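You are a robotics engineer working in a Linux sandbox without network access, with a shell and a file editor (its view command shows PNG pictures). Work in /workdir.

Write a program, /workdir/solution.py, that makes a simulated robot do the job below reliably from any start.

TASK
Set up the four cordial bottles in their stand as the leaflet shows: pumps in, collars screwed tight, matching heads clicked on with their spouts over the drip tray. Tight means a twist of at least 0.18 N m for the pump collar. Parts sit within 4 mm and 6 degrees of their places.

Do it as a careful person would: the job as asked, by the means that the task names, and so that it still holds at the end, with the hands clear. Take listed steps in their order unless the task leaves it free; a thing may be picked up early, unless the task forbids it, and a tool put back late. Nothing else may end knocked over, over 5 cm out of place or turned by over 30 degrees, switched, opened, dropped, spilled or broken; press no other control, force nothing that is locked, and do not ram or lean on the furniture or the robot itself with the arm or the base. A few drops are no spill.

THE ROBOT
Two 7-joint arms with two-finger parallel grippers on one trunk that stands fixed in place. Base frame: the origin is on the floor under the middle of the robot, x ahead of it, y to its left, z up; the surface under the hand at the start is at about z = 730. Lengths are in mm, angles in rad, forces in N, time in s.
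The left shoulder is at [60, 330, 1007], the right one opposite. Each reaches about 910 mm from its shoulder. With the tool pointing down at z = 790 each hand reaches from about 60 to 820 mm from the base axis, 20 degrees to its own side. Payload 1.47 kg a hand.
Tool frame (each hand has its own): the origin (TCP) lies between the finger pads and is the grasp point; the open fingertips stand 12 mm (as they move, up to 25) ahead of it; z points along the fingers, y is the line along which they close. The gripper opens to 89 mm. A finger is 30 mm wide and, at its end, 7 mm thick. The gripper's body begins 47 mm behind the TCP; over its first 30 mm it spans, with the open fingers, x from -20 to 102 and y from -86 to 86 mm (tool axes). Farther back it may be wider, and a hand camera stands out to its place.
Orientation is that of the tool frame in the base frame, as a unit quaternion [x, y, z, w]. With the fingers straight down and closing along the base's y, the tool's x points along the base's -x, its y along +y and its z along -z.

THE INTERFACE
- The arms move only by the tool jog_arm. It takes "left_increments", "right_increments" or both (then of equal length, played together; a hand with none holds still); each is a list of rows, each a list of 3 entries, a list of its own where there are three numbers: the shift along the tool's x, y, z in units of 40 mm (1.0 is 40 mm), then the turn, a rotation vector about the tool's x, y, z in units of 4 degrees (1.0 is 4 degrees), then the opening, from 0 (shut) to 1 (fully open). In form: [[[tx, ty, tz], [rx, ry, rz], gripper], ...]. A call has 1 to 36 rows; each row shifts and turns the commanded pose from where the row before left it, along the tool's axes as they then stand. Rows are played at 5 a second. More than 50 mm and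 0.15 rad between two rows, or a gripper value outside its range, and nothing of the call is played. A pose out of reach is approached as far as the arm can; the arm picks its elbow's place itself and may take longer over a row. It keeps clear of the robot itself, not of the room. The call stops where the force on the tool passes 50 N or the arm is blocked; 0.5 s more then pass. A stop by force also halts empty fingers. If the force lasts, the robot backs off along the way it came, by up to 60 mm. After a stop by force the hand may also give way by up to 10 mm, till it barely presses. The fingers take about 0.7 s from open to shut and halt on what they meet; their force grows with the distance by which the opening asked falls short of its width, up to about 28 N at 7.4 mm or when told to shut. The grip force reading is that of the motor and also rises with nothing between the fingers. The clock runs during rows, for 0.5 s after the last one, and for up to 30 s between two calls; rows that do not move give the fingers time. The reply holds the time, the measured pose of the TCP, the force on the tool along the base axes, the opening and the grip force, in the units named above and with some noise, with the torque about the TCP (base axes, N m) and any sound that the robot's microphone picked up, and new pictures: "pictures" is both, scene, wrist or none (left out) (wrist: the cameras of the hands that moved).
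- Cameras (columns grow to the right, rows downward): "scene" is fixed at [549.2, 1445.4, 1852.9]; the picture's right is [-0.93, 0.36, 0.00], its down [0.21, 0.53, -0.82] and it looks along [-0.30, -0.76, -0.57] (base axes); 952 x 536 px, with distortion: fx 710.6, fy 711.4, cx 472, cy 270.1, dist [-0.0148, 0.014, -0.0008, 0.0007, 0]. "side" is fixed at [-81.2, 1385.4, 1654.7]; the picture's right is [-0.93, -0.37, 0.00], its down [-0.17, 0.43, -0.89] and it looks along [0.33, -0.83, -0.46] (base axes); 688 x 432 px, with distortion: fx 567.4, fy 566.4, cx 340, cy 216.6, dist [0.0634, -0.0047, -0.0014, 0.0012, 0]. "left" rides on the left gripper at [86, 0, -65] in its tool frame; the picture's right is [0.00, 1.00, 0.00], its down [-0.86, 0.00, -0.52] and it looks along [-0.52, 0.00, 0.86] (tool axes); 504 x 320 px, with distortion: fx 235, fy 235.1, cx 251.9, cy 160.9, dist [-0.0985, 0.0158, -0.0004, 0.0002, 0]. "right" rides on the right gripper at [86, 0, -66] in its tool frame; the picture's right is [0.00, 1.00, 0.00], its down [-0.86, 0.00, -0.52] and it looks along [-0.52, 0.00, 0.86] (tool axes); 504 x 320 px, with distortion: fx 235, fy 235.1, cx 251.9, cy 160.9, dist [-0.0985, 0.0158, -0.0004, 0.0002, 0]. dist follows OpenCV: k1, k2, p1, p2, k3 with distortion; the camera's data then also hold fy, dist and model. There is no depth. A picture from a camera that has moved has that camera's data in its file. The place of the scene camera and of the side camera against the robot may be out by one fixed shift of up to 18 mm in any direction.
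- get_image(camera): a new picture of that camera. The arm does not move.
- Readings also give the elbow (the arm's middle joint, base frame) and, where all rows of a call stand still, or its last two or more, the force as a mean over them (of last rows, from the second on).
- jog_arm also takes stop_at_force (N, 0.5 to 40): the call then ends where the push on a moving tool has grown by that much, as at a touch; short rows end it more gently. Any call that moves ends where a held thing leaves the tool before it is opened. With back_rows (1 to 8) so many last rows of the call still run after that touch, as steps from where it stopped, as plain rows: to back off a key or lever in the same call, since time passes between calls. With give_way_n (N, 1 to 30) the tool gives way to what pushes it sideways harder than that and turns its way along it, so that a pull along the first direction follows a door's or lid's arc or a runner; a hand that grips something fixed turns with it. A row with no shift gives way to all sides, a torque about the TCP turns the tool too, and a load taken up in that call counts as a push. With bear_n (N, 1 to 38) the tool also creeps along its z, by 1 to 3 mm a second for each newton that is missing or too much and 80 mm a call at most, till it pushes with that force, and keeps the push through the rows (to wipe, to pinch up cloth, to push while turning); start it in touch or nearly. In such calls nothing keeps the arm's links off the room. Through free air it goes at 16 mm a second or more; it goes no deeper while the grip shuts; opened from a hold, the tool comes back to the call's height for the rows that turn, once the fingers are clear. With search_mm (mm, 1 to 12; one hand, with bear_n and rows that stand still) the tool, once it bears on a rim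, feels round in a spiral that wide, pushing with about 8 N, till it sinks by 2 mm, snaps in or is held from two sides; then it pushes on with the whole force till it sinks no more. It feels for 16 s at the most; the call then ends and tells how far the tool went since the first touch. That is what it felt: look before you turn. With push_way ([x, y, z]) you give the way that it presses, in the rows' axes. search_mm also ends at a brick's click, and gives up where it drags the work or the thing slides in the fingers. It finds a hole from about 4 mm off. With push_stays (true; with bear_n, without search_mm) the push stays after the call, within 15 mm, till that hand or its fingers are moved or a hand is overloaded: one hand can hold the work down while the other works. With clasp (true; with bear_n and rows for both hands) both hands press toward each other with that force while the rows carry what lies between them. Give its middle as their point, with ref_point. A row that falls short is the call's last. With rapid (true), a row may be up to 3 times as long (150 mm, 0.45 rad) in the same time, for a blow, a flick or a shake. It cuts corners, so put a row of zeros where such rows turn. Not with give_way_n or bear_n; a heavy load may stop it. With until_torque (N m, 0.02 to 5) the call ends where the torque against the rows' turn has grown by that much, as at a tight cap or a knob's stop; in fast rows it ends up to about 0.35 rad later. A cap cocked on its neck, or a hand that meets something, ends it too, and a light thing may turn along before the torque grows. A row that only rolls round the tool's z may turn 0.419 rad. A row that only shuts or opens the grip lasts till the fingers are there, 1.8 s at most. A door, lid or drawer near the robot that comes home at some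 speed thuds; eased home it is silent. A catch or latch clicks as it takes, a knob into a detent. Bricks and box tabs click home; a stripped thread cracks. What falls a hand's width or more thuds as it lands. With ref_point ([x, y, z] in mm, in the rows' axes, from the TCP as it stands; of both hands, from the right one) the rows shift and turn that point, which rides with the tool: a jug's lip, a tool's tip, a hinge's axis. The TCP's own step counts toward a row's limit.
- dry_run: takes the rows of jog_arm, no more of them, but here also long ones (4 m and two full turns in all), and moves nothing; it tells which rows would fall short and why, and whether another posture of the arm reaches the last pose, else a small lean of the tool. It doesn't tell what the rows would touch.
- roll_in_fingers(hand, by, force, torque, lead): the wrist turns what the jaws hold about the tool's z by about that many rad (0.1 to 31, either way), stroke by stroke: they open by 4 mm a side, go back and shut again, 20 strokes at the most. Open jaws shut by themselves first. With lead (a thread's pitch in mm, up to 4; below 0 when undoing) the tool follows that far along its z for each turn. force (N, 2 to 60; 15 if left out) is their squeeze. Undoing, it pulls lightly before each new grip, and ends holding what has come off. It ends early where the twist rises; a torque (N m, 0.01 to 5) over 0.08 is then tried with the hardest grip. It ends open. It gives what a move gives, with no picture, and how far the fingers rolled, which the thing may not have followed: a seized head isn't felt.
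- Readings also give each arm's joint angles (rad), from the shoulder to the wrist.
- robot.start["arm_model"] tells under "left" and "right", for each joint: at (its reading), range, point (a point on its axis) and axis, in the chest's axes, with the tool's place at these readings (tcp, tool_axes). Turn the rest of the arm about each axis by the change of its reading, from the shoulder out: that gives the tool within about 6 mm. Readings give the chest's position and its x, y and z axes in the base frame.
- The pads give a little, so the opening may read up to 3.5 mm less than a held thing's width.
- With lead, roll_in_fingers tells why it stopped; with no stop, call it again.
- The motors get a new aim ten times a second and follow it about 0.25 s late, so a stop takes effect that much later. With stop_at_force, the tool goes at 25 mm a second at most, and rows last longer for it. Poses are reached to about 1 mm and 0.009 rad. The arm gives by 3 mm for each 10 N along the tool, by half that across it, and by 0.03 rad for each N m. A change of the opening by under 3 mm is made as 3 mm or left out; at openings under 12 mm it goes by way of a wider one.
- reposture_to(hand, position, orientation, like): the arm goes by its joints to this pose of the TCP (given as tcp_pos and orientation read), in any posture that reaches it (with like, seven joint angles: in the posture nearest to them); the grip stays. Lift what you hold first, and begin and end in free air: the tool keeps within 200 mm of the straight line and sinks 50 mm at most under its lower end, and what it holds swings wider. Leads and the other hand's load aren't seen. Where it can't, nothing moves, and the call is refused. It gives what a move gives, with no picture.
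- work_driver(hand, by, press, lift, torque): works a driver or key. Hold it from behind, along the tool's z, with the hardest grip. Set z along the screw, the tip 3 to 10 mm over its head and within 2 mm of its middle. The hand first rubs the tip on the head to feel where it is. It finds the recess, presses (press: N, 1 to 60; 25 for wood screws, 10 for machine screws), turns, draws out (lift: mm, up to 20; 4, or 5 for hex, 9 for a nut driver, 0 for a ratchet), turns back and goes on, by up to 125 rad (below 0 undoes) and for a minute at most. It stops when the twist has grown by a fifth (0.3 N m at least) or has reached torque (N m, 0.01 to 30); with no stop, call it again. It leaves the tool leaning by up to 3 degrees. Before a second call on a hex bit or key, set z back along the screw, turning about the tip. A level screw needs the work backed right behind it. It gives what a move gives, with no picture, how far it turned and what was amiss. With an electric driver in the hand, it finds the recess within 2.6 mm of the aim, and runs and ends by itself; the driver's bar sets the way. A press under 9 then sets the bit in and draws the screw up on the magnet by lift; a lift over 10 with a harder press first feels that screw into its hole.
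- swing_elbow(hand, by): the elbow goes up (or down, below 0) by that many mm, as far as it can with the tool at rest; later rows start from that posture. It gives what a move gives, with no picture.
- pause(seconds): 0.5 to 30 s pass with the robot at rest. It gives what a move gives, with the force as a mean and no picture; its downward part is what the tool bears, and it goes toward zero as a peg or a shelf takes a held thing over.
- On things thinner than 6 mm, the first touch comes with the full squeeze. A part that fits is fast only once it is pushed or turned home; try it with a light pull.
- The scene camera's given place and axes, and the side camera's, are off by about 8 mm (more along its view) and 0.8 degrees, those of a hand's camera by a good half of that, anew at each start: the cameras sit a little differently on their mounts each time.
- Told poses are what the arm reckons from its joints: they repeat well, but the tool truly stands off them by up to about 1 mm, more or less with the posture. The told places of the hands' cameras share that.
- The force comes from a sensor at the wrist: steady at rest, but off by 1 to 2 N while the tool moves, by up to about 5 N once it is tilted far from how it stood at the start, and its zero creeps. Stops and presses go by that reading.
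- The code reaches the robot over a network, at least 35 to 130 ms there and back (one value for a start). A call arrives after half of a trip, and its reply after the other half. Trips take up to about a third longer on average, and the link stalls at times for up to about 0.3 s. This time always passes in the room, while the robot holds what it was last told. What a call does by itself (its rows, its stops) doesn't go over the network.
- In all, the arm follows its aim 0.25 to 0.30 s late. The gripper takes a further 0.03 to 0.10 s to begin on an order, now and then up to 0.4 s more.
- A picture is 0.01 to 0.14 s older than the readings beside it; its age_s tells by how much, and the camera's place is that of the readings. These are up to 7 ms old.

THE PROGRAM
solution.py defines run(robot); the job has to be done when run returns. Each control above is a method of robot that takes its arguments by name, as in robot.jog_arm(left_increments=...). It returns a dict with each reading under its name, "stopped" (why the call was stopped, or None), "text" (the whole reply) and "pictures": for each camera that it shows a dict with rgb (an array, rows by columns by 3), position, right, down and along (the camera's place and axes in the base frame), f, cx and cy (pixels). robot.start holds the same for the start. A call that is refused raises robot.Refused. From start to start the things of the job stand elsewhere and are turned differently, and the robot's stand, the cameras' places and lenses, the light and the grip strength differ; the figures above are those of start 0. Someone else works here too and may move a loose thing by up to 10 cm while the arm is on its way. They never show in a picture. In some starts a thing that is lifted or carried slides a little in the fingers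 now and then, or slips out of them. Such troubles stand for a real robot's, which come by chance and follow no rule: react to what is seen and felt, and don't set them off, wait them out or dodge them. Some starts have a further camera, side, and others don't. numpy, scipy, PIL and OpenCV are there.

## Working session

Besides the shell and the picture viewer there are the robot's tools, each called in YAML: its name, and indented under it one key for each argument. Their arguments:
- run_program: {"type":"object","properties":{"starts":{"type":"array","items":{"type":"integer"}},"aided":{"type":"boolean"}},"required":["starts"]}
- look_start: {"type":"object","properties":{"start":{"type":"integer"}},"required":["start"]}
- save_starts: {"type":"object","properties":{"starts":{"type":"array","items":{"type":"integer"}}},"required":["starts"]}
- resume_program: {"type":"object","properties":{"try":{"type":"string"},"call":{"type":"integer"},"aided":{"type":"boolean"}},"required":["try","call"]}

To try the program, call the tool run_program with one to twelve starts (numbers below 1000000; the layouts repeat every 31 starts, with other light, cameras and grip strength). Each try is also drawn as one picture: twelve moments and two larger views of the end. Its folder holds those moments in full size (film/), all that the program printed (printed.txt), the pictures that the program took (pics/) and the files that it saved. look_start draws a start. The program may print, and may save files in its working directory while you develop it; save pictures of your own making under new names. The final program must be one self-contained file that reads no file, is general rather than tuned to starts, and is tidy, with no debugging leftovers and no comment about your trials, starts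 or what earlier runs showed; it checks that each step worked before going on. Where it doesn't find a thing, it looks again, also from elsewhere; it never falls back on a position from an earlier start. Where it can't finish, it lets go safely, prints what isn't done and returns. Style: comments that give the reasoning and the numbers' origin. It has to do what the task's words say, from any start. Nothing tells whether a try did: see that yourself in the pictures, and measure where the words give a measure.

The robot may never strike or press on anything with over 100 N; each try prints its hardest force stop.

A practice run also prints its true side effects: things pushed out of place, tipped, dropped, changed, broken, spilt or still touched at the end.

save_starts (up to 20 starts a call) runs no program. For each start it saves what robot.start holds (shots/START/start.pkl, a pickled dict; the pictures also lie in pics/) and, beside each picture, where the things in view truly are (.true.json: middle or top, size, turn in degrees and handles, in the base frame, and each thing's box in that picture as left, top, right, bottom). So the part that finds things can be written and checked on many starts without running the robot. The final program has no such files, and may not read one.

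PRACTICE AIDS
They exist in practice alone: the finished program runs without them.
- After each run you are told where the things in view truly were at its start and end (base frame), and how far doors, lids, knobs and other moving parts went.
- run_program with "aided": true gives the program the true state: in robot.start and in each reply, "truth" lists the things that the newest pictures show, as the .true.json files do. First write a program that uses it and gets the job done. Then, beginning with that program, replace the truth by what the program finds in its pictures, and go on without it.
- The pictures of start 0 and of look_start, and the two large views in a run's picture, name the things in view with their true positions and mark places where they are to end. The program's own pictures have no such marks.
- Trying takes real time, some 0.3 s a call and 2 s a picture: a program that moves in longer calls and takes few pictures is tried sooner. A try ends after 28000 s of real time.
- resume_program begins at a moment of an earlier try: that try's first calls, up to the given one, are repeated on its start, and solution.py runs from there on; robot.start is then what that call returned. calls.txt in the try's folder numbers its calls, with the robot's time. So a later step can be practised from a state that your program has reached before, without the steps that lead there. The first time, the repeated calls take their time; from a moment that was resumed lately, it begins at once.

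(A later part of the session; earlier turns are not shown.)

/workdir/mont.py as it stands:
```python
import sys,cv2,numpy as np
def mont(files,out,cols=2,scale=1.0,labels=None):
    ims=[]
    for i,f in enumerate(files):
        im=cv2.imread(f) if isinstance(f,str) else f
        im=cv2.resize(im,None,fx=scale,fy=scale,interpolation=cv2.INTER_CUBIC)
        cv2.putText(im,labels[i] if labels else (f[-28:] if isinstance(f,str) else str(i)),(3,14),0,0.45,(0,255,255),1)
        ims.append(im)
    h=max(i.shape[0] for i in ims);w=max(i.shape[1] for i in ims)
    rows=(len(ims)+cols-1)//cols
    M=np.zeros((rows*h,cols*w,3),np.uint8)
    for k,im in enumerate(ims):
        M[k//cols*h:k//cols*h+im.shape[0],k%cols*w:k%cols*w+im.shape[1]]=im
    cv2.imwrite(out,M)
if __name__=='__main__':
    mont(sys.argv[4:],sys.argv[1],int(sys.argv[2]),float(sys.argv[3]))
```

```bash
cd /workdir && cat src/dev.py build.py ed.py x_resume.py x_drop.py x_hard.py lg.sh; head -c 6000 runs/051_start312/calls.txt; wc -l runs/051_start312/calls.txt
```

```text
# ================= DEV ONLY
import pickle, time, traceback
ROUNDS = 4
_LOG = open("log.txt", "w"); _S = {"n": 0, "pic": 0, "t": 0.0, "truth": None, "job": None}
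np.set_printoptions(suppress=True, linewidth=200, legacy="1.25")
def log(*a):
    print("[%d %.0fs]" % (_S["n"], _S["t"]), *a, file=_LOG, flush=True)
def ps(p):
    return "None" if p is None else "(%.1f %.1f %.1f y%.1f t%.1f)" % (*p[:3, 3], yaw_of(p), tilt_of(p))
def st(p):
    s = to_step(p); return "[%.1f %.1f %.1f | %.1f %.1f %.1f]" % (*s[:3], *np.degrees(s[3:]))
def terr(thing):
    names = {STAND: "bottle stand", BOTTLE: "cordial bottle", PUMP: "pump", COLLAR: "pump collar", HEAD: "pump head"}
    T = [t for t in _S["truth"] or [] if t["name"] == names.get(thing.shape)]
    if not T: return ""
    c = apply(thing.pose, np.array([(0, -22.5 * (thing.shape is HEAD), thing.shape.high[2] / 2)]))[0]
    t = min(T, key=lambda t: norm(c - t["centre"]))
    return "ERR %s tilt %d" % ((c - t["centre"]).round(1), t["tilt"]) if norm(c - t["centre"]) < 40 else "ERR far"
def overlay(v, t, others, size=300):
    pts = outline(t, v, others)[0]
    px = v.project(pts if len(pts) > 5 else apply(t.pose, t.shape.points)); lo, hi = px.min(0), px.max(0)
    s = min(max(hi - lo) * 1.15 + 24, 600); c0 = (lo + hi) / 2 - s / 2; k = size / s
    im = cv2.warpAffine(np.clip(v.rgb[:, :, ::-1], 0, 1) ** 0.75, np.array([[k, 0, -k * c0[0]], [0, k, -k * c0[1]]]), (size, size), flags=cv2.INTER_CUBIC)
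    im = np.uint8(np.clip(im, 0, 1) * 255)
    for q in (v.project(pts) - c0) * k:
        cv2.circle(im, tuple(np.int32(np.clip(q, -1e4, 1e4) * 16).tolist()), 8, (255, 0, 255), -1, cv2.LINE_AA, 4)
    return im
def dev_fit(tag, part, g, scores, views, others):
    _S["pic"] += 1
    log("  %s#%d %s" % (tag, _S["pic"], part.name), ps(g.pose), "d", (g.middle - part.middle).round(1), "agr", np.round(scores, 2), terr(g))
    cv2.imwrite("o%03d.jpg" % _S["pic"], overlay(views[-1], g, others))
def dev_hold(arm, view, part, best, others):
    _S["pic"] += 1
    log("  hold#%d %s" % (_S["pic"], part.name), "change", st(inv(part.pose @ arm.grasp.frame) @ best.pose @ arm.grasp.frame),
        "vs nominal", st(inv(arm.pose @ inv(arm.grasp.pose) @ arm.grasp.frame) @ best.pose @ arm.grasp.frame), "agr %.2f" % agreement(best, [view], others), terr(best))
    cv2.imwrite("o%03d.jpg" % _S["pic"], overlay(view, best, others))
_call = Arm.call
def _dcall(self, control, **k):
    if "like" in k and self.load:
        d = self.read("joint angles") - k["like"]; e = norm(self.pose[:3, 3] - k["position"])
        if abs(d).max() > 0.25 or e > 8: log("DRIFT", d.round(2), "off %.0f" % e, "j6 %.2f" % k["like"][5])
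    r = _call(self, control, **k); _S["n"] += 1; _S["t"] = r["time"]
    if r.get("truth"): _S["truth"] = r["truth"]
    if r.get("pictures"):
        P = dict(r["pictures"][self.side]); P["rgb"] = cv2.imencode(".png", np.asarray(P["rgb"], np.uint8))[1]; J = _S["job"]
        pickle.dump(dict(P=P, side=self.side, pose=self.pose, w=self.width, mount=self.mount, gain=self.gain, truth=r.get("truth"),
                         things=[t.pose for t in J.things], load=J.things.index(self.load) if self.load else None,
                         grasp=tuple(self.grasp) if self.grasp else None), open("s%04d.pkl" % _S["n"], "wb"))
    ex = [l for l in r["text"].split("\n") if not l.startswith(("left_", "right_", "chest", "time", "head pan", "truth", "left joints", "right joints"))]
    if "like" in k and abs(self.read("joint angles") - k["like"]).max() > 0.3: log("POSTURE", np.round(k["like"], 2), self.read("joint angles").round(2))
    opts = {a: b for a, b in k.items() if a in ("stop_at_force", "bear_n", "search_mm", "by")}
    print("[%d %.0fs]      ." % (_S["n"], _S["t"]), self.side[0], control[:4], opts or "", ps(self.pose @ DOWN), "w", self.width, "F", self.read("force"), "T", self.read("ft_torque"), " | ".join(ex)[:260], file=_LOG, flush=True)
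    return r
Arm.call = _dcall
def _wrap(cls, name, before=None, after=None):
    f = getattr(cls, name)
    def g(self, *a, **k):
        if before: log(name.upper(), before(self, *a, **k))
        r = f(self, *a, **k)
        if after: after(self, r, *a)
        return r
    setattr(cls, name, g)
def _stance(s):
    return "none" if not s.arm else "%s cost %.1f grasp %.1f foot %d tool %s way %s" % (s.arm.side, s.cost, s.grasp.cost, s.grasp.by_foot, ps(s.tool @ DOWN), s.way.round(2))
def _stock(self, views):
    for t in self.things:
        log("   stock", t.name, ps(t.pose), "" if t.pose is None else "agr %.2f %s" % (agreement(t, views, self.known(t)), terr(t)))
_wrap(Scene, "survey", None, _stock)
_wrap(Hands, "take", lambda s, p, stance, r: p.name + " " + _stance(stance))
_wrap(Hands, "fetch", None, lambda s, r, *a: log("PLACE", _stance(r)))
for _n in ("set_down", "hand_over", "slide"): _wrap(Hands, _n, lambda *a, **k: "")
_wrap(Job, "install", lambda s, p, c: "%s -> %s cpu %.0f" % (p.name, c, time.process_time()))
_wrap(Hands, "stroke", None, lambda s, r, p: log("STROKE", p.name, ps(p.pose), "none" if not r.arm else "%s cost %.0f tool %s way %s" % (r.arm.side, r.cost, ps(r.tool @ DOWN), r.way.round()), "cpu %.0f" % time.process_time()))
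_wrap(Job, "tighten", lambda s, c: c)
_init = Job.__init__
def _dinit(self, robot):
    _S["job"] = self; _init(self, robot)
Job.__init__ = _dinit
_run = run
def run(robot):
    try:
        _run(robot)
    except Exception:
        log(traceback.format_exc()); print(traceback.format_exc()[-400:])
    log("END cpu %.0f" % time.process_time())
import sys,glob
dev='dev' in sys.argv
s=''.join(open(f).read() for f in sorted(glob.glob('/workdir/src/p[0-9]*.py')))
if dev: s+=open('/workdir/src/dev.py').read()+''.join(open(f).read() for f in sys.argv[2:])
else: s=''.join(l for l in s.splitlines(True) if not l.rstrip().endswith('#DEV'))
open('/workdir/solution.py','w').write(s);compile(s,'solution.py','exec');print(len(s.splitlines()),'lines')
class F:
    def __init__(s,n):
        import glob;s.f=glob.glob(f'/workdir/src/{n}*')[0];s.s=open(s.f).read()
    def rep(s,a,b):
        assert s.s.count(a)>=1,a
        s.s=s.s.replace(a,b);s.w();return s
    def cut(s,a,b,new):
        i=s.s.index(a);j=s.s.index(b,i+1) if b else len(s.s)
        s.s=s.s[:i]+new+s.s[j:];s.w();return s
    def w(s): open(s.f,'w').write(s.s)

# practice only: pick the job up in the middle of an earlier try (aided), and stop after _N installs
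_AM = {"left": {"at": [0.7203, 0.02653, 0.09983, 1.63293, -0.00227, 1.48231, -2.32111], "range": [[-3.05433, 3.05433], [-2.02458, 2.05949], [-3.05433, 3.05433], [-0.05236, 3.15905], [-3.05433, 3.05433], [-1.65806, 3.10669], [-3.05433, 3.05433]], "point": [[60.0, 330.0, 0.0], [60.0, 330.0, 0.0], [65.8, 324.9, 292.9], [101.6, 286.5, 291.5], [339.1, 32.1, 338.4], [339.1, 32.1, 338.4], [390.9, -23.5, 241.4]], "axis": [[0.0, 0.0, -1.0], [0.6597, 0.7516, 0.0], [-0.0199, 0.0175, -0.9997], [0.7313, 0.6821, -0.0026], [-0.6792, 0.7286, 0.0884], [0.7314, 0.6819, -0.0003], [0.0002, 0.0003, 1.0]], "slides": [False, False, False, False, False, False, False], "tcp": [390.8, -23.6, 91.6], "tool_axes": [[-1.0, -0.0001, 0.0002], [-0.0001, 1.0, -0.0003], [-0.0002, -0.0003, -1.0]]}, "right": {"at": [-0.99047, -0.64752, 0.64403, 2.22023, 0.37315, 1.47306, 2.65342], "range": [[-3.05433, 3.05433], [-2.02458, 2.05949], [-3.05433, 3.05433], [-0.05236, 3.15905], [-3.05433, 3.05433], [-1.65806, 3.10669], [-3.05433, 3.05433]], "point": [[60.0, -330.0, 0.0], [60.0, -330.0, 0.0], [-36.9, -182.2, 233.7], [7.8, -192.9, 259.0], [328.2, -331.5, 297.3], [328.2, -331.5, 297.3], [395.3, -367.1, 200.2]], "axis": [[0.0, 0.0, 1.0], [0.8363, 0.5482, 0.0], [-0.3307, 0.5045, 0.7976], [0.4062, 0.8389, -0.3622], [0.8784, -0.4677, -0.0981], [0.47, 0.8827, 0.0007], [-0.0001, 0.0008, -1.0]], "slides": [False, False, False, False, False, False, False], "tcp": [395.3, -367.0, 50.4], "tool_axes": [[-1.0, 0.0012, 0.0001], [0.0012, 1.0, 0.0008], [-0.0001, 0.0008, -1.0]]}}
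_N = [1]
_run2 = run
def run(robot):
    robot.start.setdefault("arm_model", _AM)
    print("resumed: widths", robot.start["left_gripper_width"], robot.start["right_gripper_width"])
    for side in ("left", "right"):
        if robot.start[side + "_tcp_pos"][2] < 900:
            a = Arm(robot, dict(robot.start), side); print(ps(a.pose @ DOWN), a.read("force")); a.grip(a.width + 16); a.jog(raised(a.pose, 130), stop_at_force=6); a.jog(raised(a.pose, 130), stop_at_force=6)
    _run2(robot)
_ts = Job.take_stock
def _dts(self, things, views, least=SEEN):
    if not self.pockets:
        S = [t for t in _ALL if t["name"] == "bottle stand"][-1]; self.stand.pose = shift(*S["centre"][:2], TABLE) @ turn("z", S["yaw"])
        self.pockets = dict(zip(COLOURS, POCKET_X))
        for c in COLOURS:
            for name in ("cordial bottle", "pump", "pump collar", "pump head"):
                p = self.next_parts(c)[0]; seat = self.seat(p.shape, c)
                T = [t for t in _ALL if t["name"] == name and norm(p.at(seat).middle - t["centre"]) < 14]
                if p.shape is COLLAR and T and T[0]["centre"][2] < 885: self.tight.add(c); seat = self.seat(COLLAR, c)
                if not T and not (p.shape is HEAD and c == "yellow" and agreement(p.at(seat), views, self.known()) > 0.2): break
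                p.pose, p.base = seat, self.stand; self.stacks[c].append(p)
                if p.shape is HEAD: self.clicked.add(c)
    _ts(self, things, views, least)
Job.take_stock = _dts
_ALL = []
_c2 = Arm.call
def _dc2(self, control, **k):
    r = _c2(self, control, **k); _ALL.extend(r.get("truth") or []); return r
Arm.call = _dc2
class _Done(BaseException): pass
_inst = Job.install
def _dinst(self, *a):
    _inst(self, *a); _N[0] -= 1
    if not _N[0]: log("INSTALLED"); print("INSTALLED"); self.steps_left = lambda: iter(()); self.look_round = lambda: None
Job.install = _dinst
_leave = Job.leave
def _dleave(self):
    print("left:", [x[1:] for x in self.steps_left()][:1]); self.steps_left = lambda: iter(()); _leave(self)
Job.leave = _dleave

# practice only: the jaws open on the way once for each kind of part, to exercise the recovery
_rng = np.random.default_rng()
_when = {s: int(_rng.integers(4)) for s in (BOTTLE, PUMP, COLLAR, HEAD)}
_far = {s: _rng.uniform(40, 260) for s in _when}
_play = Arm.play
def _dplay(self, poses, **o):
    J = _S["job"]; p = self.load
    if p and not o and len(poses) > 2 and p.shape in _when and sum(t.base is J.stand for t in J.things if t.shape is p.shape) >= _when[p.shape]:
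        ab = [self.pose @ inv(poses[0]) @ q for q in poses]
        d = [norm((q @ self.hold - p.lay)[:2, 3]) > _far[p.shape] for q in ab]
        if any(d[1:]):
            k = d.index(True, 1); del _when[p.shape]
            _play(self, poses[:k + 1]); log("DROP", p.name, ps(p.pose))
            self.load = None; self.grip(self.width + 12); self.grip(0); self.load = p; self.jog(self.pose)
            raise Mishap("it stayed in the hand")
    return _play(self, poses, **o)
Arm.play = _dplay

# practice only: after the bottles, parts are let fall by the stand or the rack again and again, and fetched back
_rng = np.random.default_rng()
_KINDS = [PUMP, COLLAR, HEAD, PUMP, COLLAR, HEAD, PUMP]
_work = Job.work
def _drop(J, part):
    arm = J.holder(part)
    for _ in range(60):
        if _rng.random() < (0.35 if part.shape is PUMP else 0.2): xy = (mat_of(J.rack.pose) @ (_rng.uniform(-170, 110), _rng.uniform(-70, 0), 0, 1))[:2]
        else: xy = (J.stand.pose @ (_rng.uniform(-170, 170), _rng.uniform(-70, 90), 0, 1))[:2]
        for z in np.arange(TABLE + 70, TABLE + 230, 20):
            tool = shift(*(xy - part.middle[:2]), z - part.lowest) @ arm.pose
            j, ok = arm.solve([tool])
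            if ok[0] and J.room(arm, j)[0] > 22:
                J.park(J.other_arm(arm)); J.travel(arm, tool); log("DROP", part.name, ps(part.pose))
                arm.load = part.pose = None; arm.grip(arm.width + 12); arm.jog(raised(arm.pose, 30)); return
    raise Mishap("no place to drop")
def _where(J, part):
    if part.pose is None: return "unseen"
    return "S%s R%s z%.0f t%.0f" % (*(apply(inv(p), part.middle[None])[0, :2].round().astype(int) for p in (J.stand.pose, mat_of(J.rack.pose))), part.lowest - TABLE, tilt_of(part.pose))
def _dwork(J):
    steps = J.steps_left
    J.steps_left = lambda: (s for s in steps() if "bottle" in s[2])
    lr = J.look_round; J.look_round = lambda: any(J.steps_left()) and lr()
    _work(J); J.look_round = lr
    J.install = lambda p, c: J.fetch(p, J.seat(p.shape, c))
    lost, res = [], []
    for shape in _KINDS:
        try:
            pool = [t for t in J.known(*lost) if t.shape is shape and t.base is not J.stand and t.colour != "yellow"]
            J.next_parts = lambda c: pool
            for _ in range(3):
                try:
                    J.put("green"); part = next(p for p in pool if J.holder(p)); _drop(J, part); break
                except (Mishap, StopIteration) as m:
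                    log("MISHAP setup", m); J.look_round()
            else: continue
            pool, notes, first = [part], [], None
            for rnd in range(7):
                try:
                    J.look_round(); log("LIES", part.name, _where(J, part), terr(part) if part.pose is not None else ""); first = first or _where(J, part)
                    for _ in range(3):
                        if not J.holder(part) and part.base is not J.stand or J.holder(part) and J.holder(part).grasp.by_foot: J.put("green")
                    if J.holder(part) or part.base is J.stand: break
                except Mishap as m:
                    log("MISHAP", m); notes.append(str(m).split()[-2][:4] + str(m).split()[2][:4])
                    if notes[-3:] == 3 * ["thecan"] or len(notes) > 2 and all(n.startswith("be") for n in notes[-3:]): break
            ok = bool(J.holder(part)) or part.base is J.stand
            log("RESULT", "ok" if ok else "FAIL", part.name, first, notes); res.append("ok" if ok else "FAIL")
            if not ok: lost.append(part); J.things = [t if t is not part or part.pose is not None else J.leaflet for t in J.things]
            elif J.holder(part): J.set_down(J.holder(part), None)
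        except Mishap as m: log("MISHAP harness", m)
    _print(res)
Job.work = _dwork
_print = print
def print(*a, **k):
    if k or not str(a[0]).startswith("Looking"): _print(*a, **k)
# the recovery-related lines of a dev log
grep -v '\]      \.' $1/log.txt | grep -v "confirm#\|refit#.* \(stand\|pump rack\)\|labels\|DRIFT\|POSTURE" | grep -v "refit#.* \(746.0\|766.0\|874.0\|880.0\|917.5\) y" | grep -v "stock \(stand\|leaflet\|pump rack\)\|stock .* t0.0)" | grep -v "stock .*\(${2:-zzz}\)" | cut -c1-170
1 6.6 s reposture_to
2 7.7 s reposture_to
3 9.1 s jog_arm
4 9.9 s jog_arm
5 15.8 s reposture_to
6 17.0 s jog_arm
7 17.8 s jog_arm
8 22.1 s reposture_to
9 23.3 s jog_arm
10 24.1 s jog_arm
11 29.4 s reposture_to
12 30.2 s jog_arm
13 31.0 s jog_arm
14 36.3 s reposture_to
15 37.7 s jog_arm
16 38.5 s jog_arm
17 42.8 s reposture_to
18 43.8 s jog_arm
19 44.6 s jog_arm
20 46.9 s reposture_to
21 49.0 s jog_arm
22 49.8 s jog_arm
23 52.2 s reposture_to
24 53.0 s jog_arm
25 53.8 s jog_arm
26 55.9 s reposture_to
27 57.5 s jog_arm
28 58.4 s jog_arm
29 89.4 s jog_arm
30 93.8 s reposture_to
31 94.7 s jog_arm
32 96.8 s jog_arm
33 97.7 s jog_arm
34 99.5 s jog_arm
35 101.1 s jog_arm
36 102.5 s jog_arm
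37 103.3 s jog_arm
38 108.5 s jog_arm
39 109.3 s reposture_to
40 110.7 s jog_arm
41 111.5 s reposture_to
42 116.3 s jog_arm
43 117.5 s reposture_to
44 119.5 s jog_arm
45 120.3 s reposture_to
46 121.1 s jog_arm
47 122.7 s jog_arm
48 123.5 s reposture_to
49 124.5 s jog_arm
50 125.3 s jog_arm
51 126.8 s jog_arm
52 129.6 s jog_arm
53 130.6 s jog_arm
54 132.2 s jog_arm
55 133.0 s jog_arm
56 134.0 s jog_arm
57 135.9 s reposture_to
58 138.2 s reposture_to
59 139.9 s jog_arm
60 142.0 s jog_arm
61 142.8 s jog_arm
62 144.7 s jog_arm
63 146.3 s jog_arm
64 147.7 s jog_arm
65 148.5 s jog_arm
66 151.5 s jog_arm
67 155.8 s reposture_to
68 156.9 s jog_arm
69 157.7 s jog_arm
70 163.5 s reposture_to
71 164.7 s jog_arm
72 165.5 s jog_arm
73 169.8 s reposture_to
74 171.0 s jog_arm
75 171.8 s jog_arm
76 177.1 s reposture_to
77 177.9 s jog_arm
78 178.7 s jog_arm
79 183.8 s reposture_to
80 185.1 s jog_arm
81 185.9 s jog_arm
82 190.1 s reposture_to
83 191.3 s jog_arm
84 192.1 s jog_arm
85 193.7 s reposture_to
86 194.9 s jog_arm
87 195.7 s jog_arm
88 198.1 s reposture_to
89 198.9 s jog_arm
90 199.7 s jog_arm
91 201.0 s reposture_to
92 201.8 s jog_arm
93 202.7 s jog_arm
94 213.2 s jog_arm
95 217.2 s reposture_to
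96 218.0 s jog_arm
97 220.2 s jog_arm
98 221.0 s jog_arm
99 222.9 s jog_arm
100 224.7 s jog_arm
101 226.1 s jog_arm
102 226.9 s jog_arm
103 232.2 s jog_arm
104 233.4 s reposture_to
105 234.2 s jog_arm
106 235.8 s jog_arm
107 236.6 s reposture_to
108 237.6 s jog_arm
109 238.4 s jog_arm
110 239.9 s jog_arm
111 242.8 s jog_arm
112 243.8 s jog_arm
113 245.4 s jog_arm
114 246.2 s jog_arm
115 247.2 s jog_arm
116 249.3 s reposture_to
117 250.3 s reposture_to
118 251.1 s jog_arm
119 253.3 s jog_arm
120 254.1 s jog_arm
121 256.0 s jog_arm
122 257.8 s jog_arm
123 259.2 s jog_arm
124 260.0 s jog_arm
125 264.1 s jog_arm
126 265.1 s reposture_to
127 267.7 s jog_arm
128 268.6 s reposture_to
129 271.0 s jog_arm
130 272.0 s reposture_to
131 272.8 s jog_arm
132 274.6 s jog_arm
133 275.7 s reposture_to
134 276.7 s jog_arm
135 277.5 s jog_arm
136 279.2 s jog_arm
137 282.0 s jog_arm
138 283.0 s jog_arm
139 284.6 s jog_arm
140 285.4 s jog_arm
141 287.6 s jog_arm
142 289.1 s reposture_to
143 291.5 s reposture_to
144 294.0 s reposture_to
145 295.1 s reposture_to
146 295.9 s jog_arm
147 297.6 s reposture_to
148 298.9 s reposture_to
149 300.3 s reposture_to
150 301.5 s jog_arm
151 302.3 s jog_arm
152 308.1 s reposture_to
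153 309.3 s jog_arm
154 310.1 s jog_arm
155 314.4 s reposture_to
156 315.6 s jog_arm
157 316.4 s jog_arm
158 321.7 s reposture_to
159 322.5 s jog_arm
160 323.3 s jog_arm
161 328.5 s reposture_to
162 329.9 s jog_arm
163 330.7 s jog_arm
164 334.9 s reposture_to
165 336.2 s jog_arm
166 337.0 s jog_arm
167 339.4 s reposture_to
168 340.4 s jog_arm
169 341.2 s jog_arm
170 344.4 s reposture_to
171 345.2 s jog_arm
172 346.0 s jog_arm
173 348.1 s reposture_to
174 349.8 s jog_arm
175 350.6 s jog_arm
176 360.6 s jog_arm
177 362.6 s reposture_to
178 364.4 s reposture_to
179 365.4 s reposture_to
180 366.3 s jog_arm
181 368.7 s jog_arm
182 369.5 s jog_arm
183 372.0 s jog_arm
184 373.8 s jog_arm
185 375.2 s jog_arm
186 376.0 s jog_arm
187 395.6 s jog_arm
188 396.4 s reposture_to
189 398.0 s jog_arm
190 398.9 s reposture_to
191 401.5 s jog_arm
192 402.6 s reposture_to
193 405.2 s jog_arm
194 406.5 s reposture_to
195 410.7 s jog_arm
196 411.6 s reposture_to
197 415.0 s jog_arm
198 416.0 s reposture_to
199 418.0 s jog_arm
200 418.9 s reposture_to
201 419.7 s jog_arm
202 420.9 s jog_arm
203 422.8 s jog_arm
204 424.0 s jog_arm
205 430.2 s jog_arm
206 431.2 s reposture_to
207 435.8 s jog_arm
208 436.9 s reposture_to
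209 438.9 s jog_arm
210 439.8 s reposture_to
211 440.6 s jog_arm
212 448.6 s jog_arm
213 450.0 s jog_arm
214 451.0 s reposture_to
215 452.6 s jog_arm
216 453.4 s reposture_to
217 454.2 s jog_arm
218 460.5 s jog_arm
219 461.4 s reposture_to
220 462.2 s jog_arm
221 470.4 s jog_arm
222 471.4 s jog_arm
223 472.3 s reposture_to
224 474.8 s jog_arm
225 475.7 s reposture_to
226 476.5 s jog_arm
227 481.7 s reposture_to
228 483.3 s jog_arm
229 484.1 s jog_arm
230 488.4 s reposture_to
231 489.6 s jog_arm
232 490.4 s jog_arm
233 492.8 s reposture_to
234 494.8 s jog_arm
235 495.6 s jog_arm
236 498.0 s reposture_to
237 498.8 s jog_arm
238 499.6 s jog_arm
239 501.8 s reposture_to
240 503.4 s jog_arm
241 504.2 s jog_arm
242 515.9 s jog_arm
243 517.0 s reposture_to
244 521.4 s jog_arm
245 522.5 s reposture_to
246 525.1 s jog_arm
247 526.0 s reposture_to
248 528.6 s jog_arm
249 529.5 s reposture_to
250 530.3 s jog_arm
251 531.6 s jog_arm
252 533.4 s jog_arm
253 534.6 s jog_arm
254 541.2 s jog_arm
255 542.3 s reposture_to
256 546.8 s jog_arm
257 547.9 s reposture_to
258 549.9 s jog_arm
259 550.8 s reposture_to
260 551.6 s jog_arm
261 559.6 s jog_arm
262 561.0 s jog_arm
263 562.0 s reposture_to
264 563.6 s jog_arm
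265 564.4 s reposture_to
266 565.2 s jog_arm
267 571.5 s jog_arm
268 572.4 s reposture_to
269 573.2 s jog_arm
270 581.2 s jog_arm
271 582.2 s jog_arm
272 583.2 s reposture_to
273 585.6 s jog_arm
274 586.6 s reposture_to
275 587.4 s jog_arm
276 592.6 s reposture_to
277 594.2 s jog_arm
278 595.0 s jog_arm
279 599.2 s reposture_to
280 600.2 s jog_arm
281 601.1 s jog_arm
282 603.5 s reposture_to
283 604.7 s jog_arm
284 605.5 s jog_arm
285 608.7 s reposture749 runs/051_start312/calls.txt
```

View /workdir/runs/051_start312/film.png

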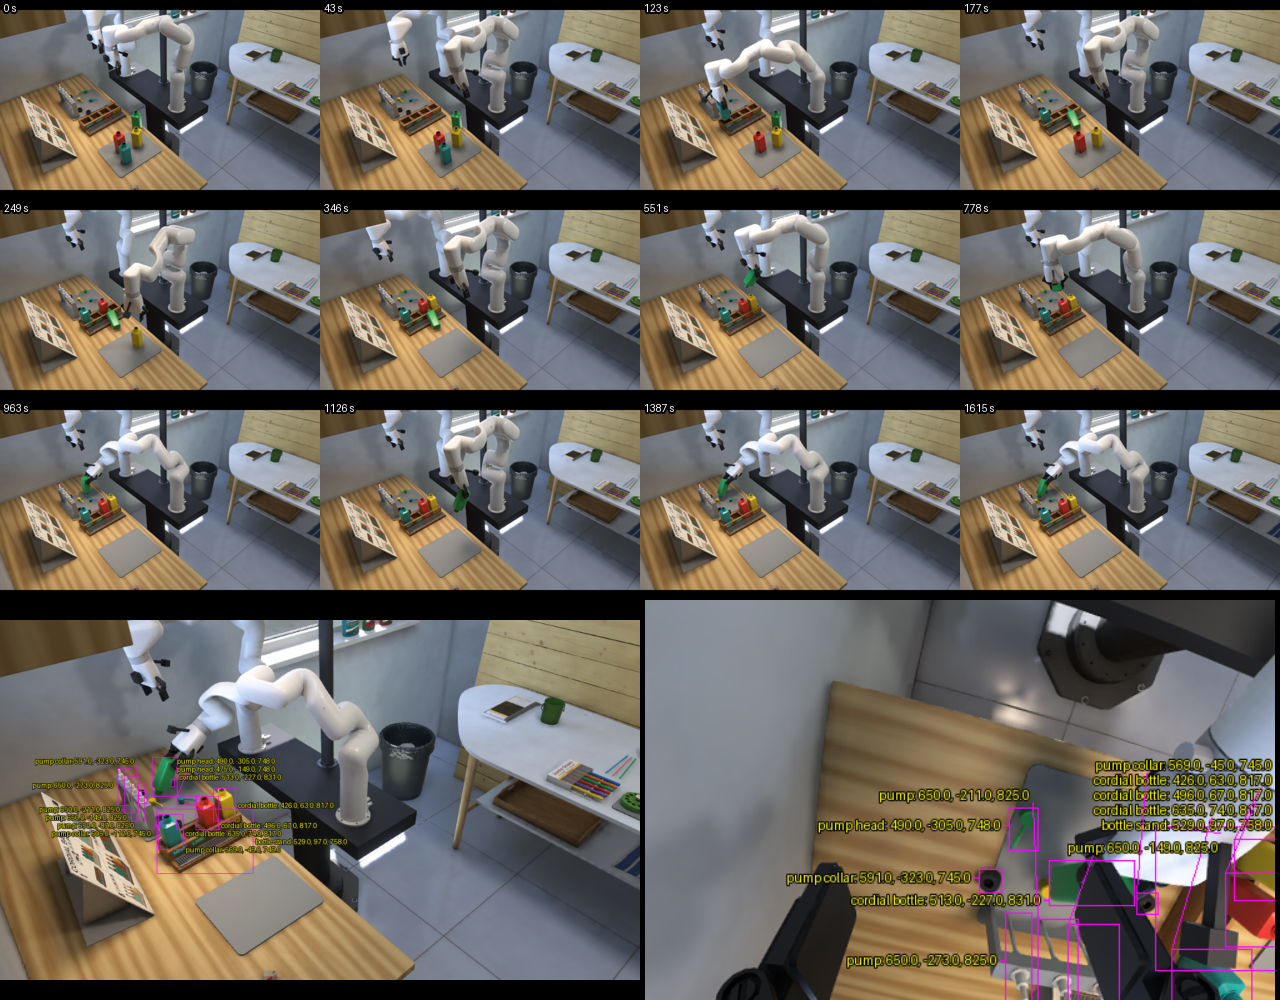

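View /workdir/runs/051_start313/film.png

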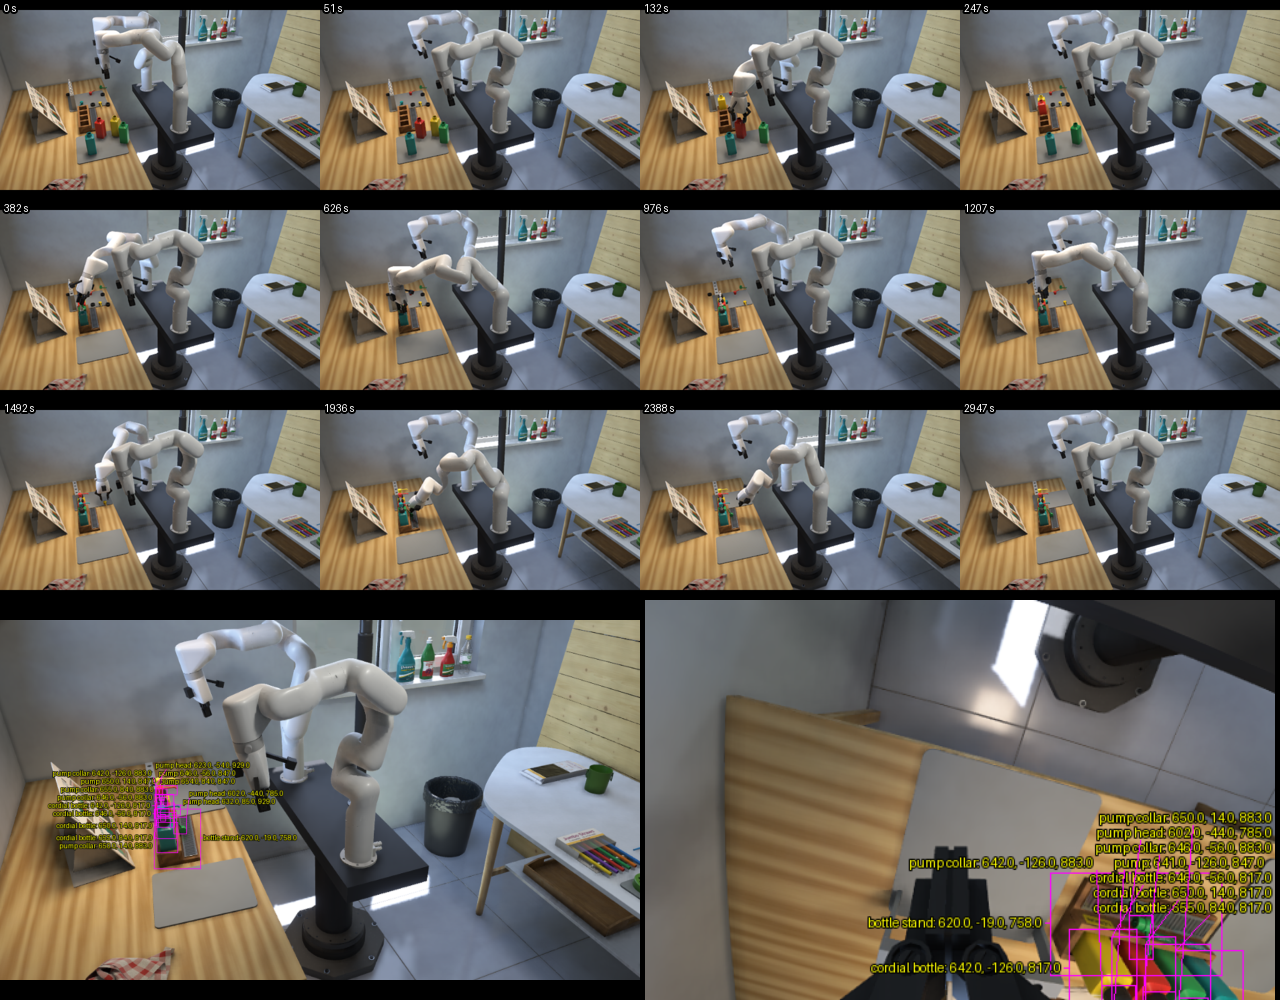

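```bash
cd /workdir && for d in runs/0{36,37,38,39,40,41}_*; do [ -f $d/log.txt ] && grep -H RESULT $d/log.txt | sed 's/log.txt:\[[0-9]* [0-9]*s\] RESULT//' | cut -c1-200; done | grep FAIL; echo; ls runs | cut -c1-3 | uniq -c | tail -25; du -sh runs; df -h . | tail -1; python3 build.py dev x_resume.py
```

```text
runs/041_start32/ FAIL green head unseen ['behead', 'behead', 'behead']
runs/041_start32/ FAIL collar unseen ['beis', 'beis', 'beis']
runs/041_start32/ FAIL red head unseen ['behead', 'behead', 'behead']
runs/041_start32/ FAIL pump unseen ['beis', 'beis', 'beis']
runs/041_start36/ FAIL collar unseen ['beis', 'beis', 'beis']
runs/041_start36/ FAIL pump unseen ['beis', 'beis', 'beis']
runs/041_start43/ FAIL collar S[-189  459] R[132   3] z-0 t90 ['itis', 'beis', 'themet', 'beis', 'beis', 'beis']
runs/041_start43/ FAIL teal head unseen ['behead', 'behead', 'behead']
runs/041_start43/ FAIL pump S[-183  -32] R[-353   80] z22 t85 ['rakehad', 'rakehad', 'rakehad', 'rakehad', 'rakehad', 'rakehad', 'rakehad']
runs/041_start46/ FAIL collar unseen ['beis', 'beis', 'beis']
runs/041_start46/ FAIL teal head S[-167   40] R[-211   27] z0 t82 ['tealcan', 'tealcan', 'tealcan', 'tealcan', 'tealcan', 'tealcan', 'tealcan']
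runs/041_start46/ FAIL collar unseen ['beis', 'beis', 'thecan', 'itis', 'freearm', 'thedid', 'thecan']
runs/041_start55/ FAIL pump unseen ['beis', 'beis', 'beis']
runs/041_start55/ FAIL collar unseen ['beis', 'beis', 'beis']
runs/041_start55/ FAIL teal head unseen ['behead', 'behead', 'behead']
runs/041_start55/ FAIL red head unseen ['behead', 'behead', 'ithead', 'behead', 'reddid', 'ithead', 'rakehead']
runs/041_start57/ FAIL collar unseen ['beis', 'themet', 'beis', 'beis', 'beis']

      8 025
      1 026
     12 027
     10 028
     10 029
     10 030
     12 031
      1 032
      1 033
      1 034
     12 035
      1 036
      1 037
      1 038
      1 039
      1 040
      8 041
     12 042
      2 043
     12 045
      1 047
      1 048
      1 049
      1 050
     12 051
5.6G	runs
/dev/vda        252G  7.3G   74G   9% /
2118 lines
```

resume_program:
  try: "051_start312"
  call: 175
  aided: true

```text
start 312: the program ran to its end; ended at 878 s after 229 calls; force stops 0; side effects: pb bottle green is still touched; picture: runs/052_start312/film.png
truly, at the start (base frame, mm): bottle stand middle [529.0, 97.0, 758.0], turned -177.0 degrees; cordial bottle middle [602.0, 491.0, 807.0], turned -90.0 degrees; pump middle [650.0, -87.0, 825.0], turned -90.0 degrees; cordial bottle middle [398.0, 314.0, 807.0], turned -144.0 degrees; pump middle [650.0, -149.0, 825.0], turned -90.0 degrees; cordial bottle middle [579.0, 400.0, 807.0], turned -171.0 degrees; pump middle [650.0, -211.0, 825.0], turned -90.0 degrees; cordial bottle middle [481.0, 435.0, 807.0], turned 30.0 degrees; pump middle [650.0, -273.0, 825.0], turned -90.0 degrees; pump collar middle [438.0, -13.0, 739.0], turned 95.0 degrees; pump head middle [475.0, -149.0, 748.0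], turned -136.0 degrees; pump collar middle [605.0, -112.0, 745.0], turned -93.0 degrees; pump head middle [490.0, -305.0, 748.0], turned 81.0 degrees; pump collar middle [569.0, -45.0, 745.0], turned -41.0 degrees; pump head middle [378.0, -34.0, 742.0], turned -8.0 degrees; pump collar middle [591.0, -323.0, 745.0], turned 1.0 degrees
truly, at the end (base frame, mm): bottle stand middle [529.0, 97.0, 758.0], turned -177.0 degrees; cordial bottle middle [635.0, 74.0, 817.0], turned -87.0 degrees; pump middle [650.0, -87.0, 825.0], turned -90.0 degrees; cordial bottle middle [470.0, -230.0, 848.0], turned 93.0 degrees; pump middle [650.0, -149.0, 825.0], turned -90.0 degrees; cordial bottle middle [496.0, 67.0, 817.0], turned -177.0 degrees; pump middle [650.0, -211.0, 825.0], turned -90.0 degrees; cordial bottle middle [426.0, 63.0, 817.0], turned 3.0 degrees; pump middle [650.0, -273.0, 825.0], turned -90.0 degrees; pump collar middle [438.0, -13.0, 739.0], turned 95.0 degrees; pump head middle [475.0, -149.0, 748.0], turned -136.0 degrees; pump collar middle [605.0, -112.0, 745.0], turned -93.0 degrees; pump head middle [490.0, -305.0, 748.0], turned 81.0 degrees; pump collar middle [569.0, -45.0, 745.0], turned -41.0 degrees; pump head middle [378.0, -34.0, 742.0], turned -8.0 degrees; pump collar middle [591.0, -323.0, 745.0], turned 1.0 degrees
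resumed: widths 88.9 88.9
Looking round again: the green bottle is not where it was.
Looking round again: the green bottle is not where it was.
Looking round again: something is in the way of setting the green bottle down.
Looking round again: something is in the way of setting the green bottle down.
Looking round again: something is in the way of setting the green bottle down.
left: [('green', 'the bottle is not in place')]
The left hand stays where it is: something is in the way of setting the green bottle down.
```

```bash
cd /workdir && bash lg.sh runs/052_start312 | head -90; cat ov.py ld.py
```

```text
[27 406s]    stock green bottle (476.7 96.4 770.7 y170.0 t90.0) agr 0.30 ERR [ 0.   0.3 -7.3] tilt 70
[27 406s]    stock collar (590.4 -319.8 735.9 y-0.0 t19.5) agr 0.58 ERR [-0.6  0.  -0.2] tilt 18
[27 406s] INSTALL green bottle -> green cpu 52
[27 406s] TAKE green bottle left cost 17.3 grasp 10.0 foot 0 tool (495.9 205.1 773.8 y80.0 t60.0) way [0. 0. 1.]
[32 447s]   refit#52 green bottle (478.1 112.1 792.9 y168.0 t108.7) d [ 1.3 11.9 -0.6] agr 0.39 ERR [ 1.4 12.2 -7.9] tilt 70
[32 447s] MISHAP the green bottle is not where it was
[61 500s]    stock green bottle (480.5 121.5 793.1 y169.3 t109.6) agr 0.49 ERR [ 3.9 21.3 -8.7] tilt 70
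[61 500s]    stock collar (590.5 -320.2 735.7 y0.1 t19.0) agr 0.57 ERR [-0.4 -0.3 -0.3] tilt 18
[61 500s] INSTALL green bottle -> green cpu 61
[61 500s] TAKE green bottle left cost 36.7 grasp 16.5 foot 0 tool (500.1 225.6 763.9 y-100.5 t49.6) way [0. 0. 1.]
[66 515s]   refit#56 green bottle (481.1 122.0 793.1 y169.5 t109.6) d [0.3 0.5 0. ] agr 0.19 ERR [ 4.1 21.8 -8.7] tilt 70
[68 518s]   refit#57 green bottle (480.6 123.4 793.1 y169.0 t109.6) d [0.1 1.3 0. ] agr 0.18 ERR [ 4.3 23.1 -8.7] tilt 70
[68 518s] MISHAP the green bottle is not where it was
[96 576s]    stock green bottle (480.1 122.3 795.6 y168.7 t110.9) agr 0.49 ERR [ 3.6 21.4 -7.7] tilt 70
[96 576s]    stock collar (590.3 -320.1 735.8 y0.0 t19.3) agr 0.57 ERR [-0.7 -0.3 -0.2] tilt 18
[96 576s] INSTALL green bottle -> green cpu 71
[96 576s] TAKE green bottle left cost 41.3 grasp 18.0 foot 0 tool (495.6 202.2 770.4 y-100.1 t50.9) way [0. 0. 1.]
[101 591s]   refit#61 green bottle (480.2 123.0 795.6 y168.5 t110.9) d [0.3 0.6 0. ] agr 0.29 ERR [ 3.9 22.1 -7.7] tilt 70
[103 594s]   refit#62 green bottle (480.2 123.1 795.6 y168.5 t110.9) d [0.1 0.1 0. ] agr 0.2 ERR [ 4.  22.1 -7.7] tilt 70
[107 601s]   hold#63 green bottle change [0.0 -0.0 -0.0 | 0.0 0.0 0.0] vs nominal [-0.1 0.0 0.3 | -0.0 0.0 0.0] agr 0.12 ERR [ 3.9 22.3 -7.8] tilt 70
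[107 601s] SET_DOWN 
[122 646s]   hold#64 green bottle change [0.6 -0.1 0.0 | 0.0 -0.0 -0.2] vs nominal [0.4 -0.1 0.3 | -0.0 0.0 -0.2] agr 0.32 ERR [-1.6  0.5 24. ] tilt 179
[125 650s] MISHAP something is in the way of setting the green bottle down
[162 727s]    stock green bottle (459.8 404.3 1031.1 y-15.2 t49.8) agr 0.00 ERR [-16.7   4.   16. ] tilt 131
[162 727s]    stock collar (590.2 -320.3 735.7 y-0.1 t18.7) agr 0.57 ERR [-0.8 -0.3 -0.3] tilt 18
[162 727s] INSTALL green bottle -> green cpu 101
[162 727s] SET_DOWN 
[171 754s]   hold#68 green bottle change [-0.1 0.0 0.0 | -0.0 -0.0 -0.1] vs nominal [0.4 -0.1 0.3 | -0.0 0.0 -0.2] agr 0.32 ERR [-1.3  0.3 24. ] tilt 179
[174 759s] MISHAP something is in the way of setting the green bottle down
[211 839s]    stock green bottle (459.4 404.4 1031.4 y-15.3 t49.8) agr 0.00 ERR [-17.    4.1  16.2] tilt 131
[211 839s]    stock collar (590.6 -320.1 735.7 y-0.0 t18.9) agr 0.58 ERR [-0.4 -0.2 -0.3] tilt 18
[211 839s] INSTALL green bottle -> green cpu 114
[211 839s] SET_DOWN 
[220 866s]   hold#72 green bottle change [-0.0 0.0 0.0 | -0.0 -0.0 0.1] vs nominal [0.4 -0.1 0.3 | -0.0 0.0 -0.1] agr 0.32 ERR [-0.7  0.3 23.2] tilt 179
[223 871s] MISHAP something is in the way of setting the green bottle down
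[223 871s] SET_DOWN 
[226 873s]   hold#73 green bottle change [-0.1 0.0 0.0 | -0.0 -0.0 0.2] vs nominal [0.2 -0.0 0.3 | 0.0 0.0 0.0] agr 0.33 ERR [-0.3  0.1 23.6] tilt 180
[229 878s] END cpu 116
import sys,glob
from mont import mont
d=glob.glob('/workdir/runs/'+sys.argv[1])[0]
mont([f'{d}/o{int(n):03d}.jpg' for n in sys.argv[2:]],'/workdir/v/a.png',min(5,len(sys.argv)-2),1,sys.argv[2:])
# offline access to dev-run shots
import os;os.environ["OMP_NUM_THREADS"]=os.environ["OPENBLAS_NUM_THREADS"]="1"
import pickle,glob,time,sys
exec(open('/workdir/dv.py').read().replace('p[12]*','p[1-9]*'))
np.set_printoptions(suppress=True, linewidth=200, legacy="1.25")
def log(*a): print(*a)
def dev_fit(*a): pass
def dev_hold(*a): pass
def blank():
    return [Thing("stand", STAND, "brown"), Thing("pump rack", RACK, "edge"),Thing("leaflet", LEAFLET, "white")]+[Thing(c+" bottle",BOTTLE,c) for c in COLS]+[Thing("pump",PUMP,"white") for c in COLS]+[Thing(c+" head",HEAD,c) for c in COLS]+[Thing("collar",COLLAR,"black") for c in COLS]
def shot(run,n,load=True):
    d=glob.glob(f'/workdir/runs/{run}')[0];D=pickle.load(open(f'{d}/s{n:04d}.pkl','rb'))
    if D['mount'] is None:
        for f in sorted(glob.glob(d+'/s0*.pkl')):
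            E=pickle.load(open(f,'rb'))
            if E['side']==D['side'] and E['mount'] is not None: D['mount'],D['gain']=E['mount'],E['gain'];break
    P=D['P'];P['rgb']=cv2.imdecode(P['rgb'],1);T=blank()
    for t,p in zip(T,D['things']): t.pose=p
    hand=Thing('hand',hand_shape(round(D['w'])),None,D['pose'])
    v=View(P,D['pose']@D['mount'],[hand]+([T[D['load']]] if load and D['load'] is not None else []),D['gain'])
    v.D=D;v.T=T;v.true=true_things(D['truth']) if D['truth'] else [];v.n=n;v.hand=hand
    return v
def shots(run): return [int(f[-8:-4]) for f in sorted(glob.glob(glob.glob(f'/workdir/runs/{run}')[0]+'/s[0-9]*.pkl'))]
def ps(p): return "None" if p is None else "(%.1f %.1f %.1f y%.1f t%.1f)" % (*p[:3, 3], yaw_of(p), tilt_of(p))
if __name__=='__main__':
    # ld.py run k [t|b|n] n n n
    ims=[]
    for n in sys.argv[4:]:
        v=shot(sys.argv[1],int(n));ims.append(draw(v,{'t':v.true,'b':[t for t in v.T if t.pose is not None],'n':[]}[sys.argv[3]],float(sys.argv[2])))
    mont(ims,'/workdir/v/a.png',2 if len(ims)<5 else 3,1,sys.argv[4:])
```

```bash
cd /workdir && cat dv.py mont.py; python3 ld.py 052_start312 1.3 b 32 66 101 107 122 171
```

```text
import os
# offline helpers
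import os;os.environ["OMP_NUM_THREADS"]=os.environ["OPENBLAS_NUM_THREADS"]="1"
import pickle,glob,time,sys,os
for _f in sorted(glob.glob('/workdir/'+os.environ.get('SRC','src')+'/p[12]*.py')): exec(open(_f).read())
from mont import mont
def cam_pose(P):
    T=shift(*P['position']);u,_,v=np.linalg.svd(np.stack([P['right'],P['down'],P['along']],1));T[:3,:3]=u@v;return T
def tool_pose(P):
    T=shift(*P['tcp']);T[:3,:3]=P['R'];return T
NOM=np.eye(4);_a=np.radians(31.2);NOM[:3,:3]=np.array([[0,1,0],[-np.cos(_a),0,-np.sin(_a)],[-np.sin(_a),0,np.cos(_a)]]).T;NOM[:3,3]=86.2,0,-66.6
def load(f,mount=None,block=True):
    P=pickle.load(open(f,'rb'));T=tool_pose(P)
    v=View(P,T@(NOM if mount is None else mount),[Thing('hand',hand_shape(round(P['w'])),None,T)] if block else [])
    v.P=P;v.tool=T;v.name=f.split('/')[-1][:-4];return v
def draw(v,things,k=3,crop=None,others=(),gamma=0.8,size=None):
    c0=np.zeros(2);sz=CANVAS
    if crop is not None:
        px=v.project(apply(crop.pose,crop.shape.points));lo,hi=px.min(0),px.max(0);s=max(hi-lo)*1.15+16
        c0=(lo+hi)/2-s/2;sz=np.array([s,s]);k=size/s
    M=np.array([[k,0,-k*c0[0]],[0,k,-k*c0[1]]])
    im=cv2.warpAffine(np.clip(v.rgb[:,:,::-1],0,1)**gamma,M,tuple(int(round(x*k)) for x in sz),flags=cv2.INTER_CUBIC)
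    im=np.uint8(np.clip(im,0,1)*255)
    for t in things:
        p,n,o=outline(t,v,[x for x in list(things)+list(others) if x is not t])
        for q,oo in zip((v.project(p)-c0)*k,o): cv2.circle(im,tuple(np.int32(np.clip(q,-1e4,1e4)*16).tolist()),10,(255,0,255) if oo else (255,255,0),-1,cv2.LINE_AA,4)
    return im
COLS=['teal','green','red','yellow']
def true_things(T):
    out=[];n={}
    for t in T:
        i=n.get(t['name'],0);n[t['name']]=i+1
        sh,col={'bottle stand':(STAND,'brown'),'cordial bottle':(BOTTLE,COLS[i]),'pump':(PUMP,'white'),'pump collar':(COLLAR,'black'),'pump head':(HEAD,COLS[i])}.get(t['name'],(None,None))
        if sh is None: continue
        x=Thing(t['name']+str(i),sh,col,shift(*t['centre'])@turn('z',t['yaw'])@shift(0,22.5*(sh is HEAD),-t['size'][2]/2));x.tilt=t['tilt']
        if not x.tilt: x.pose[2,3]=t['foot_top_z'][0]
        out.append(x)
    ps=np.array([x.pose[:3,3] for x in out if x.shape is PUMP])
    if len(ps)==4:
        d=ps[3]-ps[0];x=Thing('rack',RACK,'edge',shift(*ps.mean(0)[:2],MAT)@turn('z',np.degrees(np.arctan2(d[1],d[0]))));x.tilt=0;out.append(x)
    return out
SURV={int(d.split('start')[1]):d for d in glob.glob('/workdir/runs/009_*')+glob.glob('/workdir/runs/010_*')}
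def survey(s,mounts=None):
    d=SURV[s];S=pickle.load(open(d+'/start.pkl','rb'));out=[]
    if mounts is None and os.path.exists('/workdir/mounts.pkl'): mounts=pickle.load(open('/workdir/mounts.pkl','rb'))
    for c in 'LR':
        vs=[load(f,mounts[s,c] if mounts else None) for f in sorted(glob.glob(d+f'/{c}?.pkl'))];g=white_balance(vs)
        for v in vs: v.gain=g
        out+=vs
    return out,true_things(S['truth'])
def maskpic(v):
    im=np.zeros(v.rgb.shape,np.float32)+0.25
    for c,col in (('paper',(.6,.4,.4)),('brown',(.1,.3,.6)),('black',(1,0,1)),('white',(1,1,1)),('red',(0,0,1)),('green',(0,1,0)),('teal',(1,1,0)),('yellow',(0,1,1))):
        m=v.mask(c)[...,None];im=im*(1-m)+m*np.array(col)
    return np.uint8(255*im*v.clear[...,None])
import sys,cv2,numpy as np
def mont(files,out,cols=2,scale=1.0,labels=None):
    ims=[]
    for i,f in enumerate(files):
        im=cv2.imread(f) if isinstance(f,str) else f
        im=cv2.resize(im,None,fx=scale,fy=scale,interpolation=cv2.INTER_CUBIC)
        cv2.putText(im,labels[i] if labels else (f[-28:] if isinstance(f,str) else str(i)),(3,14),0,0.45,(0,255,255),1)
        ims.append(im)
    h=max(i.shape[0] for i in ims);w=max(i.shape[1] for i in ims)
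    rows=(len(ims)+cols-1)//cols
    M=np.zeros((rows*h,cols*w,3),np.uint8)
    for k,im in enumerate(ims):
        M[k//cols*h:k//cols*h+im.shape[0],k%cols*w:k%cols*w+im.shape[1]]=im
    cv2.imwrite(out,M)
if __name__=='__main__':
    mont(sys.argv[4:],sys.argv[1],int(sys.argv[2]),float(sys.argv[3]))
```

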